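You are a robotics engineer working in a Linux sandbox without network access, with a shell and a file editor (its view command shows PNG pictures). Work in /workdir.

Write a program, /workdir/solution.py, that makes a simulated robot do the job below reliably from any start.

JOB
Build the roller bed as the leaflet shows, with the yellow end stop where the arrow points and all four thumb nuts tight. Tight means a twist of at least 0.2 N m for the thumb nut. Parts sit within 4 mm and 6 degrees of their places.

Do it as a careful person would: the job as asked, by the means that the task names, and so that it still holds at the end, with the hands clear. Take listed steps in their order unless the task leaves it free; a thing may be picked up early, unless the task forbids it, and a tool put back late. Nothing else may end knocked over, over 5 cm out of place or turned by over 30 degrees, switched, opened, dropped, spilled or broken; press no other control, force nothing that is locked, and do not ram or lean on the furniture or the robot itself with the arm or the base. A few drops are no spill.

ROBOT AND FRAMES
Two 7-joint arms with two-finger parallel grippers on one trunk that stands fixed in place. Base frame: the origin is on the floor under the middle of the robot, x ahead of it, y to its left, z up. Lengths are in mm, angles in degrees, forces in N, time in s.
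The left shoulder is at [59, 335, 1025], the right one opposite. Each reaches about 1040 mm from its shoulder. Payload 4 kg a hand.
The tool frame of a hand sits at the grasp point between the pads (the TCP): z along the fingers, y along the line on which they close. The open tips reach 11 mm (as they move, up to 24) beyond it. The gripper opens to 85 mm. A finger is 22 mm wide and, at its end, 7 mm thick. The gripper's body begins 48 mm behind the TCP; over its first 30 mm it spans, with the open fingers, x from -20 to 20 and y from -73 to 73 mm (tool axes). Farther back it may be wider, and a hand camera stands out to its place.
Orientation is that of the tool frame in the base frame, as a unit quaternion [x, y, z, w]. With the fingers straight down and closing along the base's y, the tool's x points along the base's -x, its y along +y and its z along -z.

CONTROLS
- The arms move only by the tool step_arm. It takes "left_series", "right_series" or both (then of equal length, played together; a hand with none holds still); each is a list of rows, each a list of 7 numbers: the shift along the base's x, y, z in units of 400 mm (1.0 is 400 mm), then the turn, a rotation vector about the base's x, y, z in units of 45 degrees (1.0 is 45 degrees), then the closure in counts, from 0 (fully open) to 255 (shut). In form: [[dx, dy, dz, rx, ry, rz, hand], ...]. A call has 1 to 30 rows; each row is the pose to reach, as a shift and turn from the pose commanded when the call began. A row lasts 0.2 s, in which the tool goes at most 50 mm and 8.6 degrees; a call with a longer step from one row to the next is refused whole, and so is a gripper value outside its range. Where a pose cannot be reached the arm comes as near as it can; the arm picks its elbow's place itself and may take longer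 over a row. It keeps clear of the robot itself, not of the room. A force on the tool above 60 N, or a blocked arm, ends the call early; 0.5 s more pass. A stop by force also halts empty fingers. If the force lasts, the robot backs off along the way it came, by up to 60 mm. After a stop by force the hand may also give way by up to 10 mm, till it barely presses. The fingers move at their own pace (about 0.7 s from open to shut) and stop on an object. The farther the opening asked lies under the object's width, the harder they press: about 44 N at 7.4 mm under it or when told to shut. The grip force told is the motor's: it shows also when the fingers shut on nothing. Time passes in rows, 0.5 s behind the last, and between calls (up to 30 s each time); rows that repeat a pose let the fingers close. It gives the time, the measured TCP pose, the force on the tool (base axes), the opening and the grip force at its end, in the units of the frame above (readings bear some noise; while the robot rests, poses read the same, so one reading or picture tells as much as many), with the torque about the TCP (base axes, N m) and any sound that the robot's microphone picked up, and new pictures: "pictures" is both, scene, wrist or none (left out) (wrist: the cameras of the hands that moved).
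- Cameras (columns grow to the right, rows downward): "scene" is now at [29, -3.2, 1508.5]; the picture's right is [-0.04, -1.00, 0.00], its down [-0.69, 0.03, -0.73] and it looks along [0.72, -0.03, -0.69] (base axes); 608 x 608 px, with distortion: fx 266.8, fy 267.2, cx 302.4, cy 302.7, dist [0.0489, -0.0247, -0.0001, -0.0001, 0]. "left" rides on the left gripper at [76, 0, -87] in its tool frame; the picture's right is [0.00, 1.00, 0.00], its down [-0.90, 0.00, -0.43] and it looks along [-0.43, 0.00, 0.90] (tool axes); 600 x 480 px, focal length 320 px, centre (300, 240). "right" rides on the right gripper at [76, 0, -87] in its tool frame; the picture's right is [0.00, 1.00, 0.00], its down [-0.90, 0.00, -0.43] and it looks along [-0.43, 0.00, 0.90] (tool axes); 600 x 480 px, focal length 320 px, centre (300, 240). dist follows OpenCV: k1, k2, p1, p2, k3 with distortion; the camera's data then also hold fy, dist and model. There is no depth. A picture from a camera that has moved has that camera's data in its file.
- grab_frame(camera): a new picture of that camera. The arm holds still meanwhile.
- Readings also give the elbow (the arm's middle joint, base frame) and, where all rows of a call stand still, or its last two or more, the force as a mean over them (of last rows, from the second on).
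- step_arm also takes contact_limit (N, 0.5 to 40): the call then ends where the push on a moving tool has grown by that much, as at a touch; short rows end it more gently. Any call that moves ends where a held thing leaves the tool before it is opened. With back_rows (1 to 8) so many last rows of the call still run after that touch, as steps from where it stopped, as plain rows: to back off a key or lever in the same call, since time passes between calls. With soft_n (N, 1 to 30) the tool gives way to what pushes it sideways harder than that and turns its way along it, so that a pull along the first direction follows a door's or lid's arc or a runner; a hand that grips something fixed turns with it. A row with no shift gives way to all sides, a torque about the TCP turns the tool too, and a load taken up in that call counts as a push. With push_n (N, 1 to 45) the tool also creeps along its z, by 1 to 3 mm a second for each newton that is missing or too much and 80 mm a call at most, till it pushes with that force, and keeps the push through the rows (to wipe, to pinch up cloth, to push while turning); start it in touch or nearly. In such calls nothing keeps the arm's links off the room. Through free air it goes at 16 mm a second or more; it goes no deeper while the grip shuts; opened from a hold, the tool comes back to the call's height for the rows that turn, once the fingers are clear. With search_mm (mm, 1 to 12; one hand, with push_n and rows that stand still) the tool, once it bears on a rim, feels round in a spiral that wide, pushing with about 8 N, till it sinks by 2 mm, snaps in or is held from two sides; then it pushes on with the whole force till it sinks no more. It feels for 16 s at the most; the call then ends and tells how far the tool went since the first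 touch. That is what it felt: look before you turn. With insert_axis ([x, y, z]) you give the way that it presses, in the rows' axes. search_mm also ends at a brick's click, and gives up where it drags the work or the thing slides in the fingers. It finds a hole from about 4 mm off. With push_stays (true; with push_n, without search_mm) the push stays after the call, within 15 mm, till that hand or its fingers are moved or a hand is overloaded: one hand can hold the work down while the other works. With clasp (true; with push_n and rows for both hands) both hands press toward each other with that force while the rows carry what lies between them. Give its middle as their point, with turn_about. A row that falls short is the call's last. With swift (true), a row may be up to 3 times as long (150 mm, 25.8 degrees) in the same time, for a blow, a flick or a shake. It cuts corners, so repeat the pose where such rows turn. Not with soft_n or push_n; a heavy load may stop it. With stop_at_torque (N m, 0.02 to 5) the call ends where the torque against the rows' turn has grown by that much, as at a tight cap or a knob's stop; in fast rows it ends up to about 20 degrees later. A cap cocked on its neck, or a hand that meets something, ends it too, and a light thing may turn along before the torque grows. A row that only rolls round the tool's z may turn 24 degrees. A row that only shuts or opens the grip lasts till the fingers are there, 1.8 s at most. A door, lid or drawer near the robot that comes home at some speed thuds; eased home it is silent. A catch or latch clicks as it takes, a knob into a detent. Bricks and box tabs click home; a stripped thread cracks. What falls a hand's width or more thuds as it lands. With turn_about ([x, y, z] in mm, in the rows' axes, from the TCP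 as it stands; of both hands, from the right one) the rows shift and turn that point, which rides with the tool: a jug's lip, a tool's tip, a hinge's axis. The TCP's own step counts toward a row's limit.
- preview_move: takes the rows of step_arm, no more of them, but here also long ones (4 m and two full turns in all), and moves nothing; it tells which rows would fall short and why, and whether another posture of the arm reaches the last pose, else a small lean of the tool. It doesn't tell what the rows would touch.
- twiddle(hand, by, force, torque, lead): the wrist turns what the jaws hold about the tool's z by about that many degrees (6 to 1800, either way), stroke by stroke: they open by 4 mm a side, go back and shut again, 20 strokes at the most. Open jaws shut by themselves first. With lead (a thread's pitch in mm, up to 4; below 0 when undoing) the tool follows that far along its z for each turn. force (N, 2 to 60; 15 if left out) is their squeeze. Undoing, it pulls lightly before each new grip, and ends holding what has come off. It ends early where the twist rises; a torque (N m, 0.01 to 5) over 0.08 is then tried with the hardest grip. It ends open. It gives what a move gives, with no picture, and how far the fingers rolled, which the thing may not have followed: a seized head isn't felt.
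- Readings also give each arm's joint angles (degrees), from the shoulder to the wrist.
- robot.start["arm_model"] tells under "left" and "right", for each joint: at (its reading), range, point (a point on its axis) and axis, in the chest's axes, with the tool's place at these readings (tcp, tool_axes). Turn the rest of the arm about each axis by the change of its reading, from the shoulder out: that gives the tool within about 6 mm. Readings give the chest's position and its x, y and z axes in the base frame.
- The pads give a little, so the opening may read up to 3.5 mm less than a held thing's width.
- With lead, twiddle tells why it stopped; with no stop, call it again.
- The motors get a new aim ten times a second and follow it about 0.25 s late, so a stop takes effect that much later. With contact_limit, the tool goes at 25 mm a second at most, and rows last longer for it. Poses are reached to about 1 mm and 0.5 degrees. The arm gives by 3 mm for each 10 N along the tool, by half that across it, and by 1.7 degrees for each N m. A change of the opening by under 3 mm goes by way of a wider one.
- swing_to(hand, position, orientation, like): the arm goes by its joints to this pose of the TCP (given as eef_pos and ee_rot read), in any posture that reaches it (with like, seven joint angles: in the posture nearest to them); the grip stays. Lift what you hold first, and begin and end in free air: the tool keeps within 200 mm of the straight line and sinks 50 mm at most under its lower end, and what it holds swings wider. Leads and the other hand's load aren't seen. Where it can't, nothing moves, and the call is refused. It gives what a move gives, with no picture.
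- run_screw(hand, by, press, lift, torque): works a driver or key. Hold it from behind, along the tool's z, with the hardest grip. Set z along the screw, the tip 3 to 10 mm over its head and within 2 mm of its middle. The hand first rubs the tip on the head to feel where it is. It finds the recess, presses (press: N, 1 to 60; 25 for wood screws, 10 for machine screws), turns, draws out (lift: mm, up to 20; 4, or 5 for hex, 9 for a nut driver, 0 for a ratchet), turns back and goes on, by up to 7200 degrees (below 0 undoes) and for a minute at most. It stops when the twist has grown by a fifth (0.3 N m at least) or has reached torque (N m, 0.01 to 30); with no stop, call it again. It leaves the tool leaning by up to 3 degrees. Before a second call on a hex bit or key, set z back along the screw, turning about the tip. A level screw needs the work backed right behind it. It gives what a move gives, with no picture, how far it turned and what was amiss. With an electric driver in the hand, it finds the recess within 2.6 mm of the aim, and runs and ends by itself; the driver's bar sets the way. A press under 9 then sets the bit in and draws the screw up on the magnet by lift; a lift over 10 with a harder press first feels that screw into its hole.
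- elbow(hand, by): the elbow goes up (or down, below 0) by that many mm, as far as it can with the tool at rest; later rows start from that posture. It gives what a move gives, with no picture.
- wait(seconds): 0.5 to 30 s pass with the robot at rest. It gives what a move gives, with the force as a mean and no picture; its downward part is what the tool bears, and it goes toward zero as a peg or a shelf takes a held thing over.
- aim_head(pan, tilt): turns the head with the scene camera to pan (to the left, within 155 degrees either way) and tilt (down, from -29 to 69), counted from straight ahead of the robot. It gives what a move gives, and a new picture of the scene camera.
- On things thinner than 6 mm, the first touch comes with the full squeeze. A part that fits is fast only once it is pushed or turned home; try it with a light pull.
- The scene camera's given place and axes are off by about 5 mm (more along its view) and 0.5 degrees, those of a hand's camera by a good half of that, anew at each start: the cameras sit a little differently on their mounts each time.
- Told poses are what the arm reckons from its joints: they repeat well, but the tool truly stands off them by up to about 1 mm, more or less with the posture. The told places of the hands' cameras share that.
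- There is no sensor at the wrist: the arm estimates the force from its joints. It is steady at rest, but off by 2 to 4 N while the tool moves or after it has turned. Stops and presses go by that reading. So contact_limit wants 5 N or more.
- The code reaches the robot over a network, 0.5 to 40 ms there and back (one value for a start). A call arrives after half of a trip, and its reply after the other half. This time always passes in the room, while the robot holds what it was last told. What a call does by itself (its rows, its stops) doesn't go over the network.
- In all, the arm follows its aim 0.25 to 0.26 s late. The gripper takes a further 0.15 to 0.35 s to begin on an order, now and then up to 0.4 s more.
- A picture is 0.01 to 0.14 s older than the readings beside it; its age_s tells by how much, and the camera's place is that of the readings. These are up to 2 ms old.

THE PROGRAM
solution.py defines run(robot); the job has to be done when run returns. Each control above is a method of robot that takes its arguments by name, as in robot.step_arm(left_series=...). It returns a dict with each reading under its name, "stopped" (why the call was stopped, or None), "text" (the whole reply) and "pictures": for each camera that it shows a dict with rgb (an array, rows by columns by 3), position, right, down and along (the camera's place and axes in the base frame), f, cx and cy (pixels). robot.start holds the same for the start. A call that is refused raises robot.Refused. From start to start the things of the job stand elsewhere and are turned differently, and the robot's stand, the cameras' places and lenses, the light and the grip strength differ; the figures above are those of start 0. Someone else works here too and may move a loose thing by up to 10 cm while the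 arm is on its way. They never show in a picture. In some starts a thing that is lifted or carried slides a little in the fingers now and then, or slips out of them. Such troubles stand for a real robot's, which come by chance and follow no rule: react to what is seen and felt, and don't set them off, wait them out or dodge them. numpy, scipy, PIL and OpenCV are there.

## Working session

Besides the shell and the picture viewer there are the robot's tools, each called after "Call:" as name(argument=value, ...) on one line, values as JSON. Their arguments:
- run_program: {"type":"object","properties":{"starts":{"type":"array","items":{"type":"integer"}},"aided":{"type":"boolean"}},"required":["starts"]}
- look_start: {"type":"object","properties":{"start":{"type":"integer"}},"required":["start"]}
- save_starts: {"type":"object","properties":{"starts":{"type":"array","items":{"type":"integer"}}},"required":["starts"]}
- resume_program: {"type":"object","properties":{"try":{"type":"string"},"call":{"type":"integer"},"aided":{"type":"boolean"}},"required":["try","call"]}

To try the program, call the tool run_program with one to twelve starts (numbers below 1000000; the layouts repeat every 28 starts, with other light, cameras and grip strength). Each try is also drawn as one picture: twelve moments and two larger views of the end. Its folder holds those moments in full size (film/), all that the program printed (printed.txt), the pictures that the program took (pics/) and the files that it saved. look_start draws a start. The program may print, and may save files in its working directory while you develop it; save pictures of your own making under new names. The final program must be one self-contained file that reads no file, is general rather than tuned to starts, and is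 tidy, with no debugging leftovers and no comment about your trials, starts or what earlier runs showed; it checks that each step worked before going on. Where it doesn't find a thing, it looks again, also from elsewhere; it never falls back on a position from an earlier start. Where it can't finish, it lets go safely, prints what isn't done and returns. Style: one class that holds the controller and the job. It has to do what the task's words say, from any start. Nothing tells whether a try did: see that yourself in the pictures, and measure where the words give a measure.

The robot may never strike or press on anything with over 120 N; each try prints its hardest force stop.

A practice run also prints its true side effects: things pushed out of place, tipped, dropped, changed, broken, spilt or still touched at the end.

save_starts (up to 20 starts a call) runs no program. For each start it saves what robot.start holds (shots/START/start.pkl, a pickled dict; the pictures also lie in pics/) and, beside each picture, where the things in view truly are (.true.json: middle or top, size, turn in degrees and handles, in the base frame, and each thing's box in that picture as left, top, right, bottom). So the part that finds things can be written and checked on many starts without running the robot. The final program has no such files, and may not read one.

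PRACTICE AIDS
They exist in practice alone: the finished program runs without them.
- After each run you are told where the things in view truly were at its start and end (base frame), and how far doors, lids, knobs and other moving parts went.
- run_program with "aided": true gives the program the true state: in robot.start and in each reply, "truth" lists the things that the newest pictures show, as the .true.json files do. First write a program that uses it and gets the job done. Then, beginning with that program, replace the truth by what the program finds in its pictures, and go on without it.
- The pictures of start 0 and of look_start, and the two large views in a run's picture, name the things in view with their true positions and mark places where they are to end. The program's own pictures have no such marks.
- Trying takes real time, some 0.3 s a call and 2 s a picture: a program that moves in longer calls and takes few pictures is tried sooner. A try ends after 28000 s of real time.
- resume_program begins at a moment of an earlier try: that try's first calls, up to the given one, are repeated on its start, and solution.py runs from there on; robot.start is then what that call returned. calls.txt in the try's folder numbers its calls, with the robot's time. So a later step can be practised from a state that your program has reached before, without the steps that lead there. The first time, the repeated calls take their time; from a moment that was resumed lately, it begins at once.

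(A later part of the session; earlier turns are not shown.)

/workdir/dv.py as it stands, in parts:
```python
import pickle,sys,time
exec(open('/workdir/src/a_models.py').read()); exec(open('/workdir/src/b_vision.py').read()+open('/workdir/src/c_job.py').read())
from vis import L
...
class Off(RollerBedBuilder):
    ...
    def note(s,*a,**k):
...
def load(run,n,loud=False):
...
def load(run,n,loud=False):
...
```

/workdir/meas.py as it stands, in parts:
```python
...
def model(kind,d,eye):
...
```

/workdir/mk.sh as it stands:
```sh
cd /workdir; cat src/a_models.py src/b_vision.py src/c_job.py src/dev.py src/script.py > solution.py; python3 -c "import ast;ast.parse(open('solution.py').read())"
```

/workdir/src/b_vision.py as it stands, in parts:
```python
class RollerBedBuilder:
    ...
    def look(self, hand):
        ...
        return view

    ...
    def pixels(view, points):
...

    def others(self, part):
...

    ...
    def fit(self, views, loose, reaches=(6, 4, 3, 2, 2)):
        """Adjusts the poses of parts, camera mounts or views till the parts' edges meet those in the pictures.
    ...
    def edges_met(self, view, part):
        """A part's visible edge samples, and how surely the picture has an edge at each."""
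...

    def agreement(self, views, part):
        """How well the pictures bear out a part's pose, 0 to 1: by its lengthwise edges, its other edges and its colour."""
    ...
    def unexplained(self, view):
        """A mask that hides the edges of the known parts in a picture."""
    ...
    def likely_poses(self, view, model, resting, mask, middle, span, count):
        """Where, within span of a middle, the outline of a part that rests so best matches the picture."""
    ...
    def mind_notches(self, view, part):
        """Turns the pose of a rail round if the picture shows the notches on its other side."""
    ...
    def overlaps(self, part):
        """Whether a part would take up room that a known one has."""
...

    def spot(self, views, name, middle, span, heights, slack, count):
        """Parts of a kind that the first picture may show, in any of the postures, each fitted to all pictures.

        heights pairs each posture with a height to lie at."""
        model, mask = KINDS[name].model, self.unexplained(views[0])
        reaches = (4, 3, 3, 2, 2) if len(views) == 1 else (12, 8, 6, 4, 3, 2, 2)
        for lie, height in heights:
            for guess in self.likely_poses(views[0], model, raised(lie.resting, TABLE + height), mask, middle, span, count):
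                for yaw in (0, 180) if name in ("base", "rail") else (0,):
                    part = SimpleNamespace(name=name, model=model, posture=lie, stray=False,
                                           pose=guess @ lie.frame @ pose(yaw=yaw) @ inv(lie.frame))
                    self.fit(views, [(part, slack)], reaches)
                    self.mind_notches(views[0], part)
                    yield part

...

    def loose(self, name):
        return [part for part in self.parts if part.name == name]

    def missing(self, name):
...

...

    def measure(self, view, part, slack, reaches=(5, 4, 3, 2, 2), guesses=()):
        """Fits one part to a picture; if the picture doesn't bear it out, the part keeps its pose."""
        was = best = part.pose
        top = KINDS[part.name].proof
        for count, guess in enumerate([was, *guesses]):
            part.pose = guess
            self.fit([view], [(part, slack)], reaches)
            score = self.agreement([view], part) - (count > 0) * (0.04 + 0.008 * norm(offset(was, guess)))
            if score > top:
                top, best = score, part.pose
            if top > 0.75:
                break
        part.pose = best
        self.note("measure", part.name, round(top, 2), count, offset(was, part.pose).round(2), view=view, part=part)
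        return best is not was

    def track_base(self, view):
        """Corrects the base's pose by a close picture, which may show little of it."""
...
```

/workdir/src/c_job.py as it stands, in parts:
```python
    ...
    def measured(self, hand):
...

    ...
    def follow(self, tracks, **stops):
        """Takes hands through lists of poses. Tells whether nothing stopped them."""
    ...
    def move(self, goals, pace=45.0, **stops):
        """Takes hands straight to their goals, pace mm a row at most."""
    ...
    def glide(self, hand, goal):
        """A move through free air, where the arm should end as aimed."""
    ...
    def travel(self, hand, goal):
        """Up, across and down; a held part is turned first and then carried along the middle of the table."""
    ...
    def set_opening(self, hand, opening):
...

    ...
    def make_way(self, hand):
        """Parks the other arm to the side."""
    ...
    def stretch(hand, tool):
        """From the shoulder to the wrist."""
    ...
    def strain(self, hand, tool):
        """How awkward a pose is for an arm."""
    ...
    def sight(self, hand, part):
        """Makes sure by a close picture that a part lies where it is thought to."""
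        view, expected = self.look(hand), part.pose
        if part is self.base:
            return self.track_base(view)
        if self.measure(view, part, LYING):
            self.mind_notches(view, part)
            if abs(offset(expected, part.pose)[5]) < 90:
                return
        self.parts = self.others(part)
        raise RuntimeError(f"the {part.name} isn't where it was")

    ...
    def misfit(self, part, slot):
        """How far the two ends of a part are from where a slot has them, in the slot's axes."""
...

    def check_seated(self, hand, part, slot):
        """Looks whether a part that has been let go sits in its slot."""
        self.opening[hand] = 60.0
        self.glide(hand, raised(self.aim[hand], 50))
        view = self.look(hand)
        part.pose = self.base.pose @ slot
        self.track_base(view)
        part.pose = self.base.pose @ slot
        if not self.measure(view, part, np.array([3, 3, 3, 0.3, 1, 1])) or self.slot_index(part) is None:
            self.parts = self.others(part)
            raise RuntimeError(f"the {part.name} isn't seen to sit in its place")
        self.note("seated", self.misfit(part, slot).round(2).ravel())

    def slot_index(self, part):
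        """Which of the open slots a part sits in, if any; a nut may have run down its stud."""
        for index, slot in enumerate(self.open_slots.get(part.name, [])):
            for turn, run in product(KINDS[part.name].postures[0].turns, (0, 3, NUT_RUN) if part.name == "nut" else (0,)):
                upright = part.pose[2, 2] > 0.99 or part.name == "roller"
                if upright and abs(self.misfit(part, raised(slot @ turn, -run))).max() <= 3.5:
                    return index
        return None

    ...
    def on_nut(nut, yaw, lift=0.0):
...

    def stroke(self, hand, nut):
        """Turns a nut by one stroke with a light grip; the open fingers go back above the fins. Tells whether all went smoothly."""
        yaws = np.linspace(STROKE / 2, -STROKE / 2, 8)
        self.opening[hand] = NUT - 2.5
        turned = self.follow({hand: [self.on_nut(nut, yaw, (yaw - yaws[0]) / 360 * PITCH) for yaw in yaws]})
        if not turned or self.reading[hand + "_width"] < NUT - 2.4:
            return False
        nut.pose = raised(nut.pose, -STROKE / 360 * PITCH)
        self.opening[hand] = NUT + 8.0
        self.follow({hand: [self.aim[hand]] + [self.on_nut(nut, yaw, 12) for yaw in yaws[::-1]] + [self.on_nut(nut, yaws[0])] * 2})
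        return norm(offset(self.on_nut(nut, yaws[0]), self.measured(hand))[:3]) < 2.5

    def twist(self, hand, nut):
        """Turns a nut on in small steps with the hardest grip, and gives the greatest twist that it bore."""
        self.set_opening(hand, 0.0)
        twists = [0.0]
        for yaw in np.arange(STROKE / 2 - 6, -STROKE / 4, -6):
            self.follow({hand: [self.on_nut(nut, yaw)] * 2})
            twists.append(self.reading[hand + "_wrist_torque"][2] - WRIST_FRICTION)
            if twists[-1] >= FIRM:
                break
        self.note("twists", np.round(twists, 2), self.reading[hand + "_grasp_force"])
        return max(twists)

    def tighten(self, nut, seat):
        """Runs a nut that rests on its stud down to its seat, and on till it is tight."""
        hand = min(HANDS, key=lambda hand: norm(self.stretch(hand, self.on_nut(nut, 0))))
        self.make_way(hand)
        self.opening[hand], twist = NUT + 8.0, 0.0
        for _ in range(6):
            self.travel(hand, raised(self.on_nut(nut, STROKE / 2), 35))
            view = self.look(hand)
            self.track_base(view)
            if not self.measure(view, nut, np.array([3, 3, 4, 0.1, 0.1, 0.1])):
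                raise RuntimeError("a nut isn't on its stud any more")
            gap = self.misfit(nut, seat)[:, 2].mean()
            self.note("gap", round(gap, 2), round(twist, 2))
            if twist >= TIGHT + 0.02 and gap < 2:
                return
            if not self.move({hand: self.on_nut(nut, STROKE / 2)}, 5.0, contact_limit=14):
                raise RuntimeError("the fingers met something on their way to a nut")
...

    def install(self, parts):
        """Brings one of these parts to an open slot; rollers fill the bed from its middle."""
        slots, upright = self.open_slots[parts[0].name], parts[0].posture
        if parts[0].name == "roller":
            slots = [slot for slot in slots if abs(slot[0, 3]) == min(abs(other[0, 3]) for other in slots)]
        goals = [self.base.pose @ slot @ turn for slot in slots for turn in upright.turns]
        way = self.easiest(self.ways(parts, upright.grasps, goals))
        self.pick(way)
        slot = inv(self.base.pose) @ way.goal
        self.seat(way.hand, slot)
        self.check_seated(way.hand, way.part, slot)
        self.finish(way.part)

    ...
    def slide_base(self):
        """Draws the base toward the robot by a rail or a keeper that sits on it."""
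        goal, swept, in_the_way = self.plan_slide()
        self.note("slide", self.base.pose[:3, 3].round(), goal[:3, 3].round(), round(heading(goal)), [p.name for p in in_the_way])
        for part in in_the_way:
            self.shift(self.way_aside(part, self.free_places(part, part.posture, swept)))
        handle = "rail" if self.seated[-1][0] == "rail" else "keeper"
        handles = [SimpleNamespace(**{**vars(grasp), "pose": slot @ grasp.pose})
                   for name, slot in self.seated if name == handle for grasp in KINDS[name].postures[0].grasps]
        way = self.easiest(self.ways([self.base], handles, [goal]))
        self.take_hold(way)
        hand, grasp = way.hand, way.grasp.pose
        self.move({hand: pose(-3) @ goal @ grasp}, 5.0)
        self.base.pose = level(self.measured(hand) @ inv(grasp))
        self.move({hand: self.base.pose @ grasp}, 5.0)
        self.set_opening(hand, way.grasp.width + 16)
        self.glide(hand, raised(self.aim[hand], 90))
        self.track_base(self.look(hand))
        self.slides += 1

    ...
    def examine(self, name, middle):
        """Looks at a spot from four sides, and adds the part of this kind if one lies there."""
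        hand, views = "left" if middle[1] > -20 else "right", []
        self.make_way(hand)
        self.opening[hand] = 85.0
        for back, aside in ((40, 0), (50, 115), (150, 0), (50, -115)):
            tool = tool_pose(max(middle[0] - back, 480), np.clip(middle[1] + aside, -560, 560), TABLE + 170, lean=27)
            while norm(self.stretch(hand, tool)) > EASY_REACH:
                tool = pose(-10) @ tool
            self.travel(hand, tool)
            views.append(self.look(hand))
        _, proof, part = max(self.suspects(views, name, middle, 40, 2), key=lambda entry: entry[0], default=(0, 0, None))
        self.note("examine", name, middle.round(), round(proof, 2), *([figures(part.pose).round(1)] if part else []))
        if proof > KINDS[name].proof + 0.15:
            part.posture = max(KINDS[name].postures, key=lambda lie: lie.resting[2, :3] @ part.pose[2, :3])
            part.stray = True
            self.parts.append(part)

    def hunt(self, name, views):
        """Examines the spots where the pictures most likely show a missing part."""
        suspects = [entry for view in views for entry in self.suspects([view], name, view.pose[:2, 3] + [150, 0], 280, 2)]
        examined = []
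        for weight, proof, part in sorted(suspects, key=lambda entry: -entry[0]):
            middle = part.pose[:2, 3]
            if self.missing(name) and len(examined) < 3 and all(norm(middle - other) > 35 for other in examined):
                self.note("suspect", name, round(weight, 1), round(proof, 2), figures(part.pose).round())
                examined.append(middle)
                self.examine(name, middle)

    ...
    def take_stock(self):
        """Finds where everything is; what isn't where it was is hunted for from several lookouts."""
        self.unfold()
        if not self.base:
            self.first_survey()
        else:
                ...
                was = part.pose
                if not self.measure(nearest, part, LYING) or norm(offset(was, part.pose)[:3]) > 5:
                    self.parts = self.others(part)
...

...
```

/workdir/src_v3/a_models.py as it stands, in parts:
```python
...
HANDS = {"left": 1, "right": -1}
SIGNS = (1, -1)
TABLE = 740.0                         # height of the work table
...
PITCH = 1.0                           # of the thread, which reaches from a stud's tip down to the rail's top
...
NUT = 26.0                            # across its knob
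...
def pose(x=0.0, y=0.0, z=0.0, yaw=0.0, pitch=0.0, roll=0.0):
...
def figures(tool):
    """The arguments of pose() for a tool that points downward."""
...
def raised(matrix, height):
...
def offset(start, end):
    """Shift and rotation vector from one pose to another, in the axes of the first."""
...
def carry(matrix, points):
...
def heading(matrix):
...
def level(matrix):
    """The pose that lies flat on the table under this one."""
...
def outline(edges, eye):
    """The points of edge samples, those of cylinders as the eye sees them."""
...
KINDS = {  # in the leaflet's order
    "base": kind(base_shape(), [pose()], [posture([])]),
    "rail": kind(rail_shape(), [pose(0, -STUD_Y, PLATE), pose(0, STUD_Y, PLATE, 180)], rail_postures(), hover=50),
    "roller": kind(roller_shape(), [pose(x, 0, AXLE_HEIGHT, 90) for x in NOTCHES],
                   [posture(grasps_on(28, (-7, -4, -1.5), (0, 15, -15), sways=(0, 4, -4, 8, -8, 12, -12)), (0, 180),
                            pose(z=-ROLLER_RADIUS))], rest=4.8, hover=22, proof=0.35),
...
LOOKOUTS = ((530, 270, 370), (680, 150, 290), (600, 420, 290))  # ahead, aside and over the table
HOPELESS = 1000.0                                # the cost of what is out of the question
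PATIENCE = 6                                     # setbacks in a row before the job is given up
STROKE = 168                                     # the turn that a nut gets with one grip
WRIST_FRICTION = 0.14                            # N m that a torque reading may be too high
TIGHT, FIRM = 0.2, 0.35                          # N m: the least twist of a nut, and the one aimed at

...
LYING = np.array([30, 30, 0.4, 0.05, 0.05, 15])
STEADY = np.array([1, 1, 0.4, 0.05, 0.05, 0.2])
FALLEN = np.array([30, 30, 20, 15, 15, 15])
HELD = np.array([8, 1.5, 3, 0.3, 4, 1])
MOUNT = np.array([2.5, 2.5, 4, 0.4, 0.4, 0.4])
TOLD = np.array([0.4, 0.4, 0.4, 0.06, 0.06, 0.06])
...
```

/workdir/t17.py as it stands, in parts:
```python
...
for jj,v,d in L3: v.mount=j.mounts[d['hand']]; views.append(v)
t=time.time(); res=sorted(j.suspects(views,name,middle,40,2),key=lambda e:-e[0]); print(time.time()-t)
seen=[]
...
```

```bash
cd /workdir && python3 - <<'E'
p='src/b_vision.py'; s=open(p).read()
old=s[s.index("    def spot(self, views, name, middle, span, heights, slack, count):"):s.index("    def loose(self, name):")]
new='''    def guesses(self, view, name, heights, *where):
        """Postures and poses in which the picture may show a part of a kind; heights pairs each posture with a height to lie at."""
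        mask = self.unexplained(view)
        for lie, height in heights:
            for guess in self.likely_poses(view, KINDS[name].model, raised(lie.resting, TABLE + height), mask, *where):
                for yaw in (0, 180) if name in ("base", "rail") else (0,):
                    yield lie, guess @ lie.frame @ pose(yaw=yaw) @ inv(lie.frame)

    def spot(self, views, name, lie, guess, slack):
        """The part that comes of fitting a guess to the pictures."""
        part = SimpleNamespace(name=name, model=KINDS[name].model, posture=lie, pose=guess, stray=False)
        self.fit(views, [(part, slack)], (4, 3, 3, 2, 2) if len(views) == 1 else (12, 8, 6, 4, 3, 2, 2))
        self.mind_notches(views[0], part)
        return part

    def survey(self, views):
        """Adds the parts that the pictures show as they are laid out."""
        for name in ("base", "nut", "stop", "keeper", "rail", "roller"):
            upright, rest, found = KINDS[name].postures[0], KINDS[name].rest, []
            for view in views if self.missing(name) else []:
                for guess in self.guesses(view, name, [(upright, rest)], view.pose[:2, 3] + [170, 0], 270, 6):
                    part = self.spot([view], name, *guess, LYING * [1, 1, 8, 1, 1, 1])
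                    found.append((self.agreement([view], part), part))
            for score, part in sorted(found, key=lambda entry: -entry[0]):
                part.pose = raised(level(part.pose) @ upright.resting, rest)
                if score > 0.55 and self.missing(name) and not self.overlaps(part):
                    self.note("search", name, round(score, 2), part.pose[:3, 3].round(1), round(heading(part.pose), 1), self.missing(name))
                    self.parts.append(part)

    def suspects(self, views, name, middle, span):
        """Fallen or moved parts that the pictures may show, each with the weight of the unexplained edges that speak for it."""
        masks, postures = [self.unexplained(view) for view in views], KINDS[name].postures
        guesses = list(self.guesses(views[0], name, product(postures, (0, 14, 30, 48)), middle, span, 2))
        guesses += [(postures[0], raised(self.base.pose @ slot, height)) for slot in self.open_slots[name] for height in (0, 12)
                    if norm((self.base.pose @ slot)[:2, 3] - middle) < span]
        for guess in guesses:
            part, weight = self.spot(views, name, *guess, FALLEN if len(views) > 1 else FALLEN / 4), 0.0
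            for view, mask in zip(views, masks):
                edges, met = self.edges_met(view, part)
                points = outline(edges, (inv(part.pose) @ view.pose @ view.mount.pose)[:3, 3])
                columns, rows = self.pixels(view, carry(part.pose, points)).round().astype(int).T
                weight += (met - 0.4) @ (mask[rows, columns] * np.where(abs(edges[:, 3]) > 0.8, 0.3, 1))
            proof, (x, y) = self.agreement(views, part), part.pose[:2, 3]
            lowest = carry(part.pose, part.model.skin)[:, 2].min()
            if weight > 0 and TABLE - 6 < lowest < TABLE + 80 and WORKSPACE[0] < x < WORKSPACE[1] and abs(y) < WORKSPACE[2]:
                yield weight * proof, proof, part

'''
s=s.replace(old,new)
s=s.replace("def measure(self, view, part, slack,","def measure(self, views, part, slack,")
s=s.replace("Fits one part to a picture; if the picture doesn't bear it out, the part keeps its pose.","Fits one part to pictures; if they don't bear it out, the part keeps its pose.")
s=s.replace("""            self.fit([view], [(part, slack)], reaches)
            score = self.agreement([view], part) - (count""","""            self.fit(views, [(part, slack)], reaches)
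            score = self.agreement(views, part) - (count""")
s=s.replace("offset(was, part.pose).round(2), view=view, part=part)","offset(was, part.pose).round(2))")
open(p,'w').write(s)

p='src/c_job.py'; s=open(p).read()
s=s.replace("self.measure(view, ","self.measure([view], ").replace("self.measure(nearest, ","self.measure([nearest], ")
s=s.replace("self.suspects(views, name, middle, 40, 2)","self.suspects(views, name, middle, 40)").replace("view.pose[:2, 3] + [150, 0], 280, 2)]","view.pose[:2, 3] + [150, 0], 280)]")
old=s[s.index("    def check_seated("):s.index("    def slot_index(")]
new='''    def check_seated(self, hand, part, slot):
        """Looks from above and from aside whether a part that has been let go sits in its slot."""
        self.opening[hand], part.pose = 60.0, self.base.pose @ slot
        above, views = raised(self.aim[hand], 50), []
        for tool in (above, min((above @ pose(y=s * 70) for s in SIGNS), key=lambda tool: self.strain(hand, tool))):
            self.glide(hand, tool)
            views.append(self.look(hand))
        self.track_base(views[0])
        self.fit(views, [(self.base, STEADY), (views[1], 2 * TOLD)])
        part.pose, part.stray = self.base.pose @ slot, True
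        if not self.measure(views, part, SEATED):
            self.parts = self.others(part)
            raise RuntimeError(f"the {part.name} isn't seen at its place")
        self.note("seated", self.misfit(part, slot).round(2).ravel())
        if self.slot_index(part) is None:
            raise RuntimeError(f"the {part.name} doesn't sit well in its place")

'''
s=s.replace(old,new)
old=s[s.index("    def stroke("):s.index("    def install(")]
new='''    def stroke(self, hand, nut):
        """Turns a nut by one stroke with a light grip; the open fingers go back above the fins. Tells whether all went smoothly."""
        yaws = np.linspace(STROKE / 2, -STROKE / 2, 13)
        self.opening[hand] = NUT - 2.5
        turned = self.follow({hand: [self.on_nut(nut, yaw, (yaw - yaws[0]) / 360 * PITCH) for yaw in yaws]})
        if not turned or self.reading[hand + "_width"] < NUT - 2.4:
            return False
        nut.pose = raised(nut.pose, -STROKE / 360 * PITCH)
        self.opening[hand] = NUT + 12.0
        back = [self.on_nut(nut, yaw, 22) for yaw in [*yaws[::-1], yaws[0]]]
        self.follow({hand: [self.aim[hand], *back, self.on_nut(nut, yaws[0], 8), self.on_nut(nut, yaws[0])]})
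        return norm(offset(self.on_nut(nut, yaws[0]), self.measured(hand))[:3]) < 3.5

    def twist(self, hand, nut):
        """Turns a nut on in small steps with the hardest grip, and gives the greatest twist that it bore for two steps."""
        torques = []
        for yaw in STROKE / 2 - np.array([4, 0, 4, 0]):  # with open fingers, to learn the reading's zero
            self.follow({hand: [self.on_nut(nut, yaw)] * 2})
            torques.append(self.reading[hand + "_wrist_torque"][2])
        zero, twist = np.mean(torques), 0.0
        self.set_opening(hand, 0.0)
        for yaw in STROKE / 2 - np.arange(6, 140, 6):
            self.follow({hand: [self.on_nut(nut, yaw)] * 2})
            torques.append(self.reading[hand + "_wrist_torque"][2])
            twist = max(twist, np.mean(torques[-2:]) - zero)
            if twist >= FIRM:
                break
        self.note("twists", np.round(torques - zero, 2), round(zero, 2), self.reading[hand + "_grasp_force"])
        return twist

    def tighten(self, nut, seat):
        """Runs a nut that rests on its stud down to its seat, and on till it is tight."""
        hand = min(HANDS, key=lambda hand: norm(self.stretch(hand, self.on_nut(nut, 0))))
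        self.make_way(hand)
        self.opening[hand], twist = NUT + 12.0, 0.0
        for _ in range(6):
            self.travel(hand, raised(self.on_nut(nut, STROKE / 2), 35))
            view = self.look(hand)
            self.track_base(view)
            if not self.measure([view], nut, np.array([3, 3, 4, 0.1, 0.1, 0.1])):
                raise RuntimeError("a nut isn't on its stud any more")
            gap = self.misfit(nut, seat)[:, 2].mean()
            self.note("gap", round(gap, 2), round(twist, 2))
            if twist >= TIGHT + 0.05 and gap < 2:
                return
            if not self.move({hand: self.on_nut(nut, STROKE / 2)}, 5.0, contact_limit=14):
                raise RuntimeError("the fingers met something on their way to a nut")
            smooth = all(self.stroke(hand, nut) for _ in range(round(gap / PITCH * 360 / STROKE)))
            twist = self.twist(hand, nut) if smooth else 0.0
            self.set_opening(hand, NUT + 6.0)
            self.move({hand: raised(self.aim[hand], 25)})
            self.opening[hand] = NUT + 12.0
        raise RuntimeError("a nut doesn't get tight")

'''
s=s.replace(old,new)
s=s.replace('''        self.move({hand: pose(-3) @ goal @ grasp}, 5.0)
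''','''        self.move({hand: goal @ grasp}, 5.0)
        give = np.clip((self.aim[hand] - self.measured(hand))[:2, 3], -15, 15)
        self.move({hand: pose(*give) @ self.aim[hand]}, 5.0)
''')
open(p,'w').write(s)

p='src/a_models.py'; s=open(p).read()
s=s.replace("STROKE = 168                                     # the turn that a nut gets with one grip","STROKE = 270                                     # the turn that a nut gets with one grip, from between the fins")
s=s.replace("WRIST_FRICTION = 0.14                            # N m that a torque reading may be too high\n","")
s=s.replace("TIGHT, FIRM = 0.2, 0.35 ","TIGHT, FIRM = 0.2, 0.38 ")
s=s.replace("HELD = np.array([8,","SEATED = np.array([3, 3, 3, 0.3, 1, 1])\nHELD = np.array([8,")
s=s.replace("HOPELESS = 1000.0 ","WORKSPACE = (480, 960, 580)                      # lost parts are looked for from, up to so far ahead, and so far aside\nHOPELESS = 1000.0 ")
open(p,'w').write(s)
E
sed -i 's/middle,40,2)/middle,40)/' t17.py
cat > t18.py <<'E'
from dv import *
import sys,glob
# t18 run name lastLook [nviews]: overview suspects
run=sys.argv[1]; name=sys.argv[2]; n=int(sys.argv[3])
ns=sorted(int(f[-8:-4]) for f in glob.glob(f'runs/{run}/v*.pkl')); ns=[k for k in ns if k<=n][-2:]
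L=[load(run,k) for k in ns]; j=L[-1][0]; views=[]
for jj,v,d in L: v.mount=j.mounts[d['hand']]; views.append(v)
t=time.time(); res=sorted([e for v in views for e in j.suspects([v],name,v.pose[:2,3]+[150,0],280)],key=lambda e:-e[0]); print(ns,time.time()-t)
for w,p,part in res[:4]: print(round(w,1),round(p,2),figures(part.pose).round(1))
E
for a in "023_start101 keeper 312" "023_start101 keeper 342" "023_start102 keeper 297" "023_start102 keeper 327" "023_start103 keeper 372" "023_start103 keeper 384"; do echo == $a; python3 t18.py $a; done
```

```text
== 023_start101 keeper 312
[311, 312] 20.034029483795166
3.0 0.91 [729.2 -16.6 779.1 -91.1  -0.  358.8]
2.2 0.5 [ 490.6 -460.1  799.7   25.9    0.2  114.6]
2.2 0.49 [ 539.9 -442.1  787.1 -152.7   -0.4    1.6]
2.1 0.46 [ 488.9 -467.8  780.3   27.4   -1.7  114.8]
== 023_start101 keeper 342
[341, 342] 22.29719567298889
7.3 0.95 [728.5 -17.2 781.3 -91.1  -0.3   0.4]
7.3 0.91 [728.2 -17.2 789.8 -91.1   0.2   0.7]
7.0 0.93 [727.6 -16.6 783.1 -91.    0.7 357. ]
1.8 0.78 [727.1 -16.8 791.4 -91.1  -0.3 354.7]
== 023_start102 keeper 297
[296, 297] 22.396909713745117
1.7 0.92 [729.7 -16.9 781.  -87.    0.5 357. ]
1.3 0.91 [729.7 -19.9 782.1 -87.8  -1.1   0.9]
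0.9 0.38 [ 497.1 -476.   768.7 -149.9   -2.9    0.7]
0.2 0.77 [726.7 -14.3 789.2 -86.6   2.3 351.8]
== 023_start102 keeper 327
[326, 327] 21.637725591659546
7.5 0.9 [730.1 -18.7 784.1 -87.5  -1.2   1.2]
6.1 0.94 [730.3 -17.9 781.9 -87.2   0.8   1.9]
6.0 0.88 [729.5 -18.5 792.6 -87.4  -0.7   1.2]
4.4 0.85 [730.1 -18.1 789.4 -87.2  -1.1   1.2]
== 023_start103 keeper 372
[371, 372] 22.40991711616516
5.5 0.58 [ 561.2  411.8  754.  -171.8    5.3    3.6]
1.5 0.91 [727.  -21.2 779.6 -91.2   0.6 359.5]
1.1 0.83 [726.7 -24.1 782.6 -91.6  -0.3 359.3]
== 023_start103 keeper 384
[383, 384] 23.003787994384766
5.3 0.88 [727.6 -23.2 784.4 -91.7  -1.3   0.5]
4.2 0.82 [727.5 -23.  792.7 -91.6   0.2   1. ]
3.4 0.91 [727.5 -21.7 782.  -91.4   0.5   2.4]
2.6 0.68 [589.8 -14.3 800.5  89.8  -1.4 115.3]
```

```bash
cd /workdir && python3 t18.py 023_start103 keeper 270; cat > t19.py <<'E'
from dv import *
import glob
run='023_start101'
ns=sorted(int(f[-8:-4]) for f in glob.glob(f'runs/{run}/v*.pkl')); a=[k for k in ns if k<=127][-4:]; nxt=[k for k in ns if k>127][0]
j,_,_=load(run,nxt); views=[]
for k in a:
    jj,v,d=load(run,k); v.mount=j.mounts[d['hand']]; views.append(v)
print(a,[n for n,_ in j.seated])
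for w,p,part in sorted(j.suspects(views,'keeper',np.array([731,-17]),40),key=lambda e:-e[0])[:5]: print(round(w,1),round(p,2),figures(part.pose).round(1))
# two-view seat check on old data
for run,n in (('023_start101',298),('023_start102',283),('023_start103',358)):
    pass
E
python3 t19.py
```

```text
[269, 270] 21.52590775489807
5.5 0.54 [496.5 462.2 762.5 -30.1   1.3 113.4]
2.6 0.51 [ 559.   406.1  769.3 -170.6    1.6    2.9]
2.5 0.5 [562.7 411.4 754.    9.3  -3.4 356.4]
2.0 0.48 [503.5 421.2 799.1 160.9   0.1 113.2]
[121, 123, 125, 127] ['rail', 'rail']
```

```bash
cd /workdir && sh mk.sh; python3 -m pyflakes solution.py 2>/dev/null | head
```

```text
(no output)
```

Call:
run_program(starts=[105,106,107,108])

```text
start 105: the program ran to its end; ended at 1194 s after 679 calls; force stops 0; side effects: none; picture: runs/024_start105/film.png
truly, at the start (base frame, mm): roller bed base middle [684.0, -33.0, 769.0], turned -89.0 degrees; notched rail middle [692.0, 179.0, 754.0], turned -1.0 degrees; keeper strip middle [737.0, 231.0, 751.0], turned -5.0 degrees; notched rail middle [719.0, -234.0, 754.0], turned 1.0 degrees; keeper strip middle [713.0, -282.0, 751.0], turned 2.0 degrees; roller middle [549.0, 350.0, 759.0], turned -84.0 degrees; roller middle [608.0, 357.0, 759.0], turned -84.0 degrees; roller middle [668.0, 364.0, 759.0], turned -84.0 degrees; roller middle [542.0, -419.0, 759.0], turned -91.0 degrees; roller middle [602.0, -420.0, 759.0], turned -91.0 degrees; roller middle [662.0, -420.0, 759.0], turned -91.0 degrees; end stop middle [532.0, 15.0, 756.0], turned -91.0 degrees; thumb nut middle [858.0, 286.0, 749.0], turned -3.0 degrees; thumb nut middle [780.0, 318.0, 749.0], turned 1.0 degrees; thumb nut middle [718.0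, -352.0, 749.0], turned -24.0 degrees; roller rest middle [608.0, 357.0, 745.0], turned -84.0 degrees
truly, at the end (base frame, mm): roller bed base middle [646.0, -14.0, 769.0], turned -92.0 degrees; notched rail middle [570.0, -10.0, 766.0], turned -92.0 degrees; keeper strip middle [720.0, -17.0, 791.0], turned -92.0 degrees; notched rail middle [720.0, -17.0, 766.0], turned 88.0 degrees; keeper strip middle [572.0, -10.0, 791.0], turned 88.0 degrees; roller middle [647.0, 10.0, 775.0], turned -3.0 degrees; roller middle [649.0, 58.0, 775.0], turned -2.0 degrees; roller middle [651.0, 106.0, 775.0], turned -2.0 degrees; roller middle [645.0, -37.0, 775.0], turned 178.0 degrees; roller middle [643.0, -85.0, 775.0], turned 178.0 degrees; roller middle [641.0, -133.0, 775.0], turned 178.0 degrees; end stop middle [639.0, -158.0, 800.0], turned 178.0 degrees; thumb nut middle [727.0, 128.0, 793.0], turned -73.0 degrees; thumb nut middle [577.0, 134.0, 793.0], turned -32.0 degrees; thumb nut middle [565.0, -156.0, 797.0], turned -67.0 degrees; thumb nut middle [715.0, -162.0, 797.0], turned 110.0 degrees
Setback: the roller slipped out of the fingers.
Setback: the nut isn't where it was.
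The roller bed is built and its four nuts are tight.

start 106: the program ran to its end; ended at 1067 s after 564 calls; force stops 0; side effects: none; picture: runs/024_start106/film.png
truly, at the start (base frame, mm): roller bed base middle [728.0, -38.0, 769.0], turned -91.0 degrees; notched rail middle [698.0, 171.0, 754.0], turned 0.0 degrees; keeper strip middle [742.0, 224.0, 751.0], turned -2.0 degrees; notched rail middle [715.0, -240.0, 754.0], turned -1.0 degrees; keeper strip middle [680.0, -293.0, 751.0], turned -1.0 degrees; roller middle [559.0, 357.0, 759.0], turned -86.0 degrees; roller middle [619.0, 362.0, 759.0], turned -86.0 degrees; roller middle [678.0, 366.0, 759.0], turned -86.0 degrees; roller middle [547.0, -458.0, 759.0], turned -85.0 degrees; roller middle [607.0, -453.0, 759.0], turned -85.0 degrees; roller middle [667.0, -448.0, 759.0], turned -85.0 degrees; end stop middle [572.0, 19.0, 756.0], turned -116.0 degrees; thumb nut middle [773.0, 303.0, 749.0], turned 11.0 degrees; thumb nut middle [869.0, 345.0, 749.0], turned 8.0 degrees; thumb nut middle [750.0, -354.0, 749.0], turned 16.0 degrees; thumb nut middle [780.0, -442.0, 749.0], turned 24.0 degrees
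truly, at the end (base frame, mm): roller bed base middle [645.0, -20.0, 769.0], turned -92.0 degrees; notched rail middle [571.0, -17.0, 766.0], turned -92.0 degrees; keeper strip middle [720.0, -22.0, 791.0], turned -92.0 degrees; notched rail middle [720.0, -23.0, 766.0], turned 88.0 degrees; keeper strip middle [570.0, -17.0, 791.0], turned 88.0 degrees; roller middle [646.0, 3.0, 775.0], turned -2.0 degrees; roller middle [647.0, 52.0, 775.0], turned -2.0 degrees; roller middle [649.0, 99.0, 775.0], turned -2.0 degrees; roller middle [644.0, -44.0, 775.0], turned 178.0 degrees; roller middle [642.0, -92.0, 775.0], turned 178.0 degrees; roller middle [640.0, -140.0, 775.0], turned 178.0 degrees; end stop middle [640.0, -165.0, 800.0], turned -2.0 degrees; thumb nut middle [575.0, 127.0, 793.0], turned -28.0 degrees; thumb nut middle [725.0, 122.0, 793.0], turned -28.0 degrees; thumb nut middle [565.0, -163.0, 797.0], turned -29.0 degrees; thumb nut middle [715.0, -168.0, 797.0], turned -11.0 degrees
The roller bed is built and its four nuts are tight.

start 107: the program ran to its end; ended at 1173 s after 703 calls; force stops 0; side effects: none; picture: runs/024_start107/film.png
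truly, at the start (base frame, mm): roller bed base middle [704.0, -33.0, 769.0], turned -92.0 degrees; notched rail middle [698.0, 192.0, 754.0], turned 2.0 degrees; keeper strip middle [700.0, 237.0, 751.0], turned 0.0 degrees; notched rail middle [754.0, -245.0, 754.0], turned 0.0 degrees; keeper strip middle [678.0, -291.0, 751.0], turned 1.0 degrees; roller middle [573.0, 358.0, 759.0], turned -74.0 degrees; roller middle [630.0, 375.0, 759.0], turned -74.0 degrees; roller middle [688.0, 392.0, 759.0], turned -74.0 degrees; roller middle [561.0, -411.0, 759.0], turned -94.0 degrees; roller middle [620.0, -415.0, 759.0], turned -94.0 degrees; roller middle [680.0, -420.0, 759.0], turned -94.0 degrees; end stop middle [550.0, 12.0, 756.0], turned -84.0 degrees; thumb nut middle [765.0, 294.0, 749.0], turned 17.0 degrees; thumb nut middle [789.0, 396.0, 749.0], turned 34.0 degrees; thumb nut middle [881.0, -347.0, 749.0], turned 23.0 degrees; thumb nut middle [828.0, -405.0, 749.0], turned -7.0 degrees
truly, at the end (base frame, mm): roller bed base middle [647.0, -27.0, 769.0], turned -91.0 degrees; notched rail middle [572.0, -25.0, 766.0], turned -91.0 degrees; keeper strip middle [723.0, -30.0, 791.0], turned -91.0 degrees; notched rail middle [722.0, -29.0, 766.0], turned 89.0 degrees; keeper strip middle [572.0, -26.0, 791.0], turned 88.0 degrees; roller middle [648.0, -3.0, 775.0], turned -1.0 degrees; roller middle [649.0, 45.0, 775.0], turned -1.0 degrees; roller middle [650.0, 92.0, 775.0], turned -1.0 degrees; roller middle [645.0, -51.0, 775.0], turned 179.0 degrees; roller middle [646.0, -99.0, 775.0], turned 179.0 degrees; roller middle [645.0, -147.0, 775.0], turned 179.0 degrees; end stop middle [644.0, -173.0, 800.0], turned -1.0 degrees; thumb nut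 middle [576.0, 120.0, 793.0], turned -19.0 degrees; thumb nut middle [726.0, 116.0, 794.0], turned 65.0 degrees; thumb nut middle [719.0, -174.0, 797.0], turned -36.0 degrees; thumb nut middle [569.0, -170.0, 797.0], turned -34.0 degrees
The roller bed is built and its four nuts are tight.

start 108: the program ran to its end; ended at 1180 s after 667 calls; force stops 0; side effects: none; picture: runs/024_start108/film.png
truly, at the start (base frame, mm): roller bed base middle [706.0, -35.0, 769.0], turned -96.0 degrees; notched rail middle [688.0, 180.0, 754.0], turned 4.0 degrees; keeper strip middle [692.0, 238.0, 751.0], turned -3.0 degrees; notched rail middle [707.0, -242.0, 754.0], turned 0.0 degrees; keeper strip middle [717.0, -281.0, 751.0], turned -1.0 degrees; roller middle [569.0, 431.0, 759.0], turned -112.0 degrees; roller middle [625.0, 408.0, 759.0], turned -112.0 degrees; roller middle [681.0, 386.0, 759.0], turned -112.0 degrees; roller middle [578.0, -421.0, 759.0], turned -81.0 degrees; roller middle [637.0, -412.0, 759.0], turned -81.0 degrees; roller middle [697.0, -403.0, 759.0], turned -81.0 degrees; end stop middle [530.0, -72.0, 756.0], turned -90.0 degrees; thumb nut middle [760.0, 287.0, 749.0], turned 0.0 degrees; thumb nut middle [882.0, 339.0, 749.0], turned -30.0 degrees; thumb nut middle [786.0, -344.0, 749.0], turned 8.0 degrees; thumb nut middle [879.0, -369.0, 749.0], turned 12.0 degrees
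truly, at the end (base frame, mm): roller bed base middle [647.0, -17.0, 769.0], turned -93.0 degrees; notched rail middle [572.0, -13.0, 766.0], turned -93.0 degrees; keeper strip middle [722.0, -20.0, 791.0], turned -93.0 degrees; notched rail middle [722.0, -20.0, 766.0], turned 87.0 degrees; keeper strip middle [572.0, -13.0, 791.0], turned 87.0 degrees; roller middle [647.0, 7.0, 775.0], turned -3.0 degrees; roller middle [652.0, 55.0, 775.0], turned -3.0 degrees; roller middle [654.0, 103.0, 775.0], turned -3.0 degrees; roller middle [644.0, -41.0, 775.0], turned 177.0 degrees; roller middle [642.0, -88.0, 775.0], turned 177.0 degrees; roller middle [642.0, -136.0, 775.0], turned 178.0 degrees; end stop middle [641.0, -161.0, 800.0], turned 177.0 degrees; thumb nut middle [579.0, 131.0, 793.0], turned -49.0 degrees; thumb nut middle [729.0, 124.0, 793.0], turned -97.0 degrees; thumb nut middle [565.0, -158.0, 797.0], turned -44.0 degrees; thumb nut middle [715.0, -165.0, 797.0], turned -29.0 degrees
Setback: the keeper doesn't sit well in its place.
Setback: the fingers didn't close on the keeper.
The roller bed is built and its four nuts are tight.
```

```bash
cd /workdir; for r in 105 106 107 108; do echo == $r; grep -h -E "SETBACK|examine|real|slide|gap|twists|STOP|SOUND" runs/024_start$r/log.txt | sed -E 's/ J\[[^]]*\]//g; s/  */ /g; s/\[ /[/g' | cut -c1-170 | head -40; done
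```

```text
== 105
39 t80 slide [684. -33. 740.] [645. -8. 740.] -90 []
109 t180 SETBACK the roller slipped out of the fingers
110 t180 grip | l [520. 430. 1000. 0. -10.] e[0. -0.5 0.2 -0. 0. 0.1] F[-2.1, 1.3, -0.7] T[-0.17, -0.34, -0.01] w68.3 STOP stopped in row 1 (right hand): the held thing l
132 t212 examine roller [542. -418.] 0.87 [542.2 -416.2 758.4 89.4 0.1 0. ]
340 t484 gap 5.43 0.0
383 t588 twists [-0.12 -0.04 0.05 0.12 0.07 0.11 0.28 0.14 0.22 0.17 0.2 0.27 0.16 0.16 0.12 0.18 0.15 0.07 0.06 0.15 0.16 0.13 0.22 0.15 0.23 0.13 0.13] -0.01 43.0
389 t597 gap -0.92 0.23
418 t625 twists [0.07 -0.03 -0.04 0. 0.02 0.08 -0.02 0. 0.05 0.03 -0.03 0.05 0.01 0.07 0.07 0.02 0.02 -0.02 0.12 -0.04 0.14 -0.09 0.1 0.03 0.02 0.05 -0.07] 0.08 43.1
424 t634 gap -0.83 0.07
438 t650 twists [0. 0.02 0.06 -0.08 -0.02 0.06 0.08 -0.01 0.17 0.22 0.48 0.4 ] 0.12 43.2
445 t658 gap -0.82 0.45
451 t668 SETBACK the nut isn't where it was
474 t704 examine nut [795. 400.] 0.96 [793.2 399.6 740.5 -0. 0.9 359.7]
499 t738 gap 6.48 0.0
525 t845 twists [-0.08 -0.01 0.08 0.02 0.34 0.52] -0.06 43.7
531 t850 gap 0.65 0.43
558 t890 gap 5.37 0.0
601 t1003 twists [0.08 -0.01 0. -0.07 -0.04 -0.06 0.01 0.06 0.07 0.02 0.15 0.11 -0.01 0.07 0.11 0.22 0.29 0.05 0.07 0.16 0.12 0.11 0.1 0.06 0.14 0.13 0.16] 0.04 43.1
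607 t1012 gap -0.47 0.26
634 t1053 gap 6.55 0.0
667 t1181 twists [0.04 -0.02 -0.05 0.02 0.18 0.4 0.28 0.14 -0.01 -0.06 0.34 0.36 0.54] 0.04 42.6
673 t1187 gap 0.31 0.45
real 1817
== 106
39 t79 slide [729. -38. 740.] [645. -13. 740.] -90 ['stop']
325 t455 gap 6.46 0.0
351 t560 twists [-0.01 0.01 0.01 -0. 0.39 0.59] -0.16 36.7
357 t566 gap 0.29 0.49
384 t603 gap 6.0 0.0
415 t704 twists [0.04 0.06 -0.08 -0. 0.08 0.04 0.14 0.1 0.23 0.3 0.18 0.36 0.5 ] 0.04 36.8
421 t711 gap 0.77 0.43
449 t752 gap 5.75 0.0
477 t863 twists [0.06 0.08 -0.12 -0.02 -0.08 0.01 0.26 0.26 0.19 0.62] -0.02 37.4
483 t868 gap -0.29 0.4
502 t904 move | l [716.8 121. 821.7 -2.2 -27.2] e[0.9 0.8 2.3 0.1 0.4 -0.3] F[0.4, -1.9, -0.2] T[0.23, -0.04, 0.03] w26.4 STOP stopped in row 3 (left hand): it sank and b
521 t942 gap 6.12 0.0
552 t1054 twists [0.02 0.07 -0.04 -0.05 -0.09 0. 0.04 0.11 0.15 0.25 0.25 0.38 0.49] -0.09 36.4
558 t1061 gap 0.36 0.44
real 1703
== 107
39 t81 slide [705. -33. 740.] [642. -21. 740.] -90 ['stop']
324 t453 gap 5.56 0.0
367 t558 twists [-0.04 0.12 -0.01 -0.06 0.05 0.22 0.14 -0.02 0.16 -0.1 0.08 0.06 0.12 0.1 0.02 0.04 -0.02 -0.01 0.02 0.05 0.02 0.08 0.2 0.26 0.15 0.02 -0.02] -0.2 33.7
373 t567 gap 1.4 0.23
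406 t616 twists [0.01 0.04 -0.05 -0.01 0.2 -0.08 0.07 0.13 0.21 0.29 0.43 0.28 0.31 0.18 0.28 0.02 -0.23 -0.33 0.18 0.25 0.08 0.04 -0.09 -0.11 -0.19 0.14 0.32] -0.14 33.5
412 t625 gap 1.73 0.36
430 t661 move | l [725.6 115. 821.1 -1.6 -11.2] e[-0.6 1.2 -0.4 0.2 0.6 -0.6] F[-0.9, 1.6, 0.8] T[-0.5, -0.22, -0.21] w25.0 STOP stopped in row 3 (left hand): it sank and
440 t672 gap 4.82 0.0
481 t774 twists [0.06 0.06 -0.03 -0.1 0.03 0.14 0.01 -0.03 0. 0.26 0.27 0.18 0.2 0.08 -0.11 -0.13 -0.13 0.02 -0.02 -0.07 -0.06 -0.12 0.01 0.05 0.1 0. -0.06] -0.12 33.8
487 t783 gap 0.71 0.27
514 t822 gap 5.91 0.0
546 t924 twists [0.03 0.02 -0.05 -0.01 0.01 0.03 0.08 0.14 0.18 0.14 0.09 0.36 0.39 0.41] -0.03 33.3
552 t931 gap -0.41 0.4
578 t968 gap 5.43 0.0
621 t1080 twists [0.04 0.05 -0.04 -0.04 -0.01 -0.1 -0.07 -0.01 -0.06 -0. 0.02 0.02 0.01 0.03 -0.01 0.03 0.02 0.07 -0.06 -0.07 -0.03 -0.01 -0.11 -0.14 -0.05 0.02 -0.08] -0
627 t1090 gap -0.27 0.04
656 t1118 twists [0.05 0.02 -0.03 -0.04 -0.08 -0.06 -0.07 0. 0.01 -0.07 -0.08 -0.07 -0.17 -0.15 -0.08 -0.09 -0.07 -0.05 -0.1 -0.12 -0.08 -0.12 -0.13 -0.14 -0.06 0.05 0.04
662 t1127 gap -0.89 0.04
691 t1158 twists [-0.06 -0.03 -0.02 0.09 0.1 0.07 0.14 0.24 0.21 0.26 0.31 0.26 0.3 0.34 0.14 0.2 0.21 0.09 -0.1 -0.12 0.16 0.32 0.3 0.08 0.12 0.06 0.03] -0.28 33.6
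697 t1166 gap -0.93 0.32
real 2341
== 108
39 t81 slide [705. -34. 740.] [645. -9. 740.] -90 []
260 t375 SETBACK the keeper doesn't sit well in its place
278 t404 SETBACK the fingers didn't close on the keeper
362 t517 gap 6.77 0.0
391 t624 twists [0.09 -0.03 0.06 -0.12 0.28 0.33 0.27 0.43 0.41] -0.09 32.8
397 t629 gap 0.36 0.42
424 t670 gap 6.48 0.0
452 t775 twists [0.06 -0.02 -0.01 -0.04 -0.1 0.3 0.32 0.46] -0.0 32.8
458 t782 gap 0.11 0.38
486 t824 gap 6.03 0.0
517 t934 twists [-0.02 -0.02 -0.04 0.08 0.1 0.22 0.24 0.26 0.28 0.34 0.28 0.44 0.6 ] -0.08 32.5
523 t941 gap -0.16 0.52
552 t984 gap 5.57 0.0
595 t1099 twists [-0.02 0.03 -0.04 0.03 -0.04 0.03 0. 0.05 0.03 0.09 0.04 0.01 0.05 0.13 0.03 0.07 -0.02 -0.03 0.03 0.02 0.03 -0.01 0.03 -0.09 0.05 0.06 0.04] -0.17 32.7
601 t1108 gap 0.13 0.09
630 t1136 twists [0.04 0.06 -0.02 -0.08 0.02 0.08 0.02 0.06 0.08 0.08 0.08 0.04 0.12 0.02 -0. 0.02 0.04 0.04 0.08 0.14 0.14 0.14 0.08 0.1 0.1 0.11 0.12] -0.02 32.4
636 t1148 gap -0.25 0.14
655 t1167 twists [0.06 0.01 -0.01 -0.06 -0.02 0.15 -0. 0.15 0.09 0.32 0.23 0.18 -0. 0.27 0.31 0.43 0.51] 0.04 32.0
661 t1174 gap -0.74 0.47
real 1945
```

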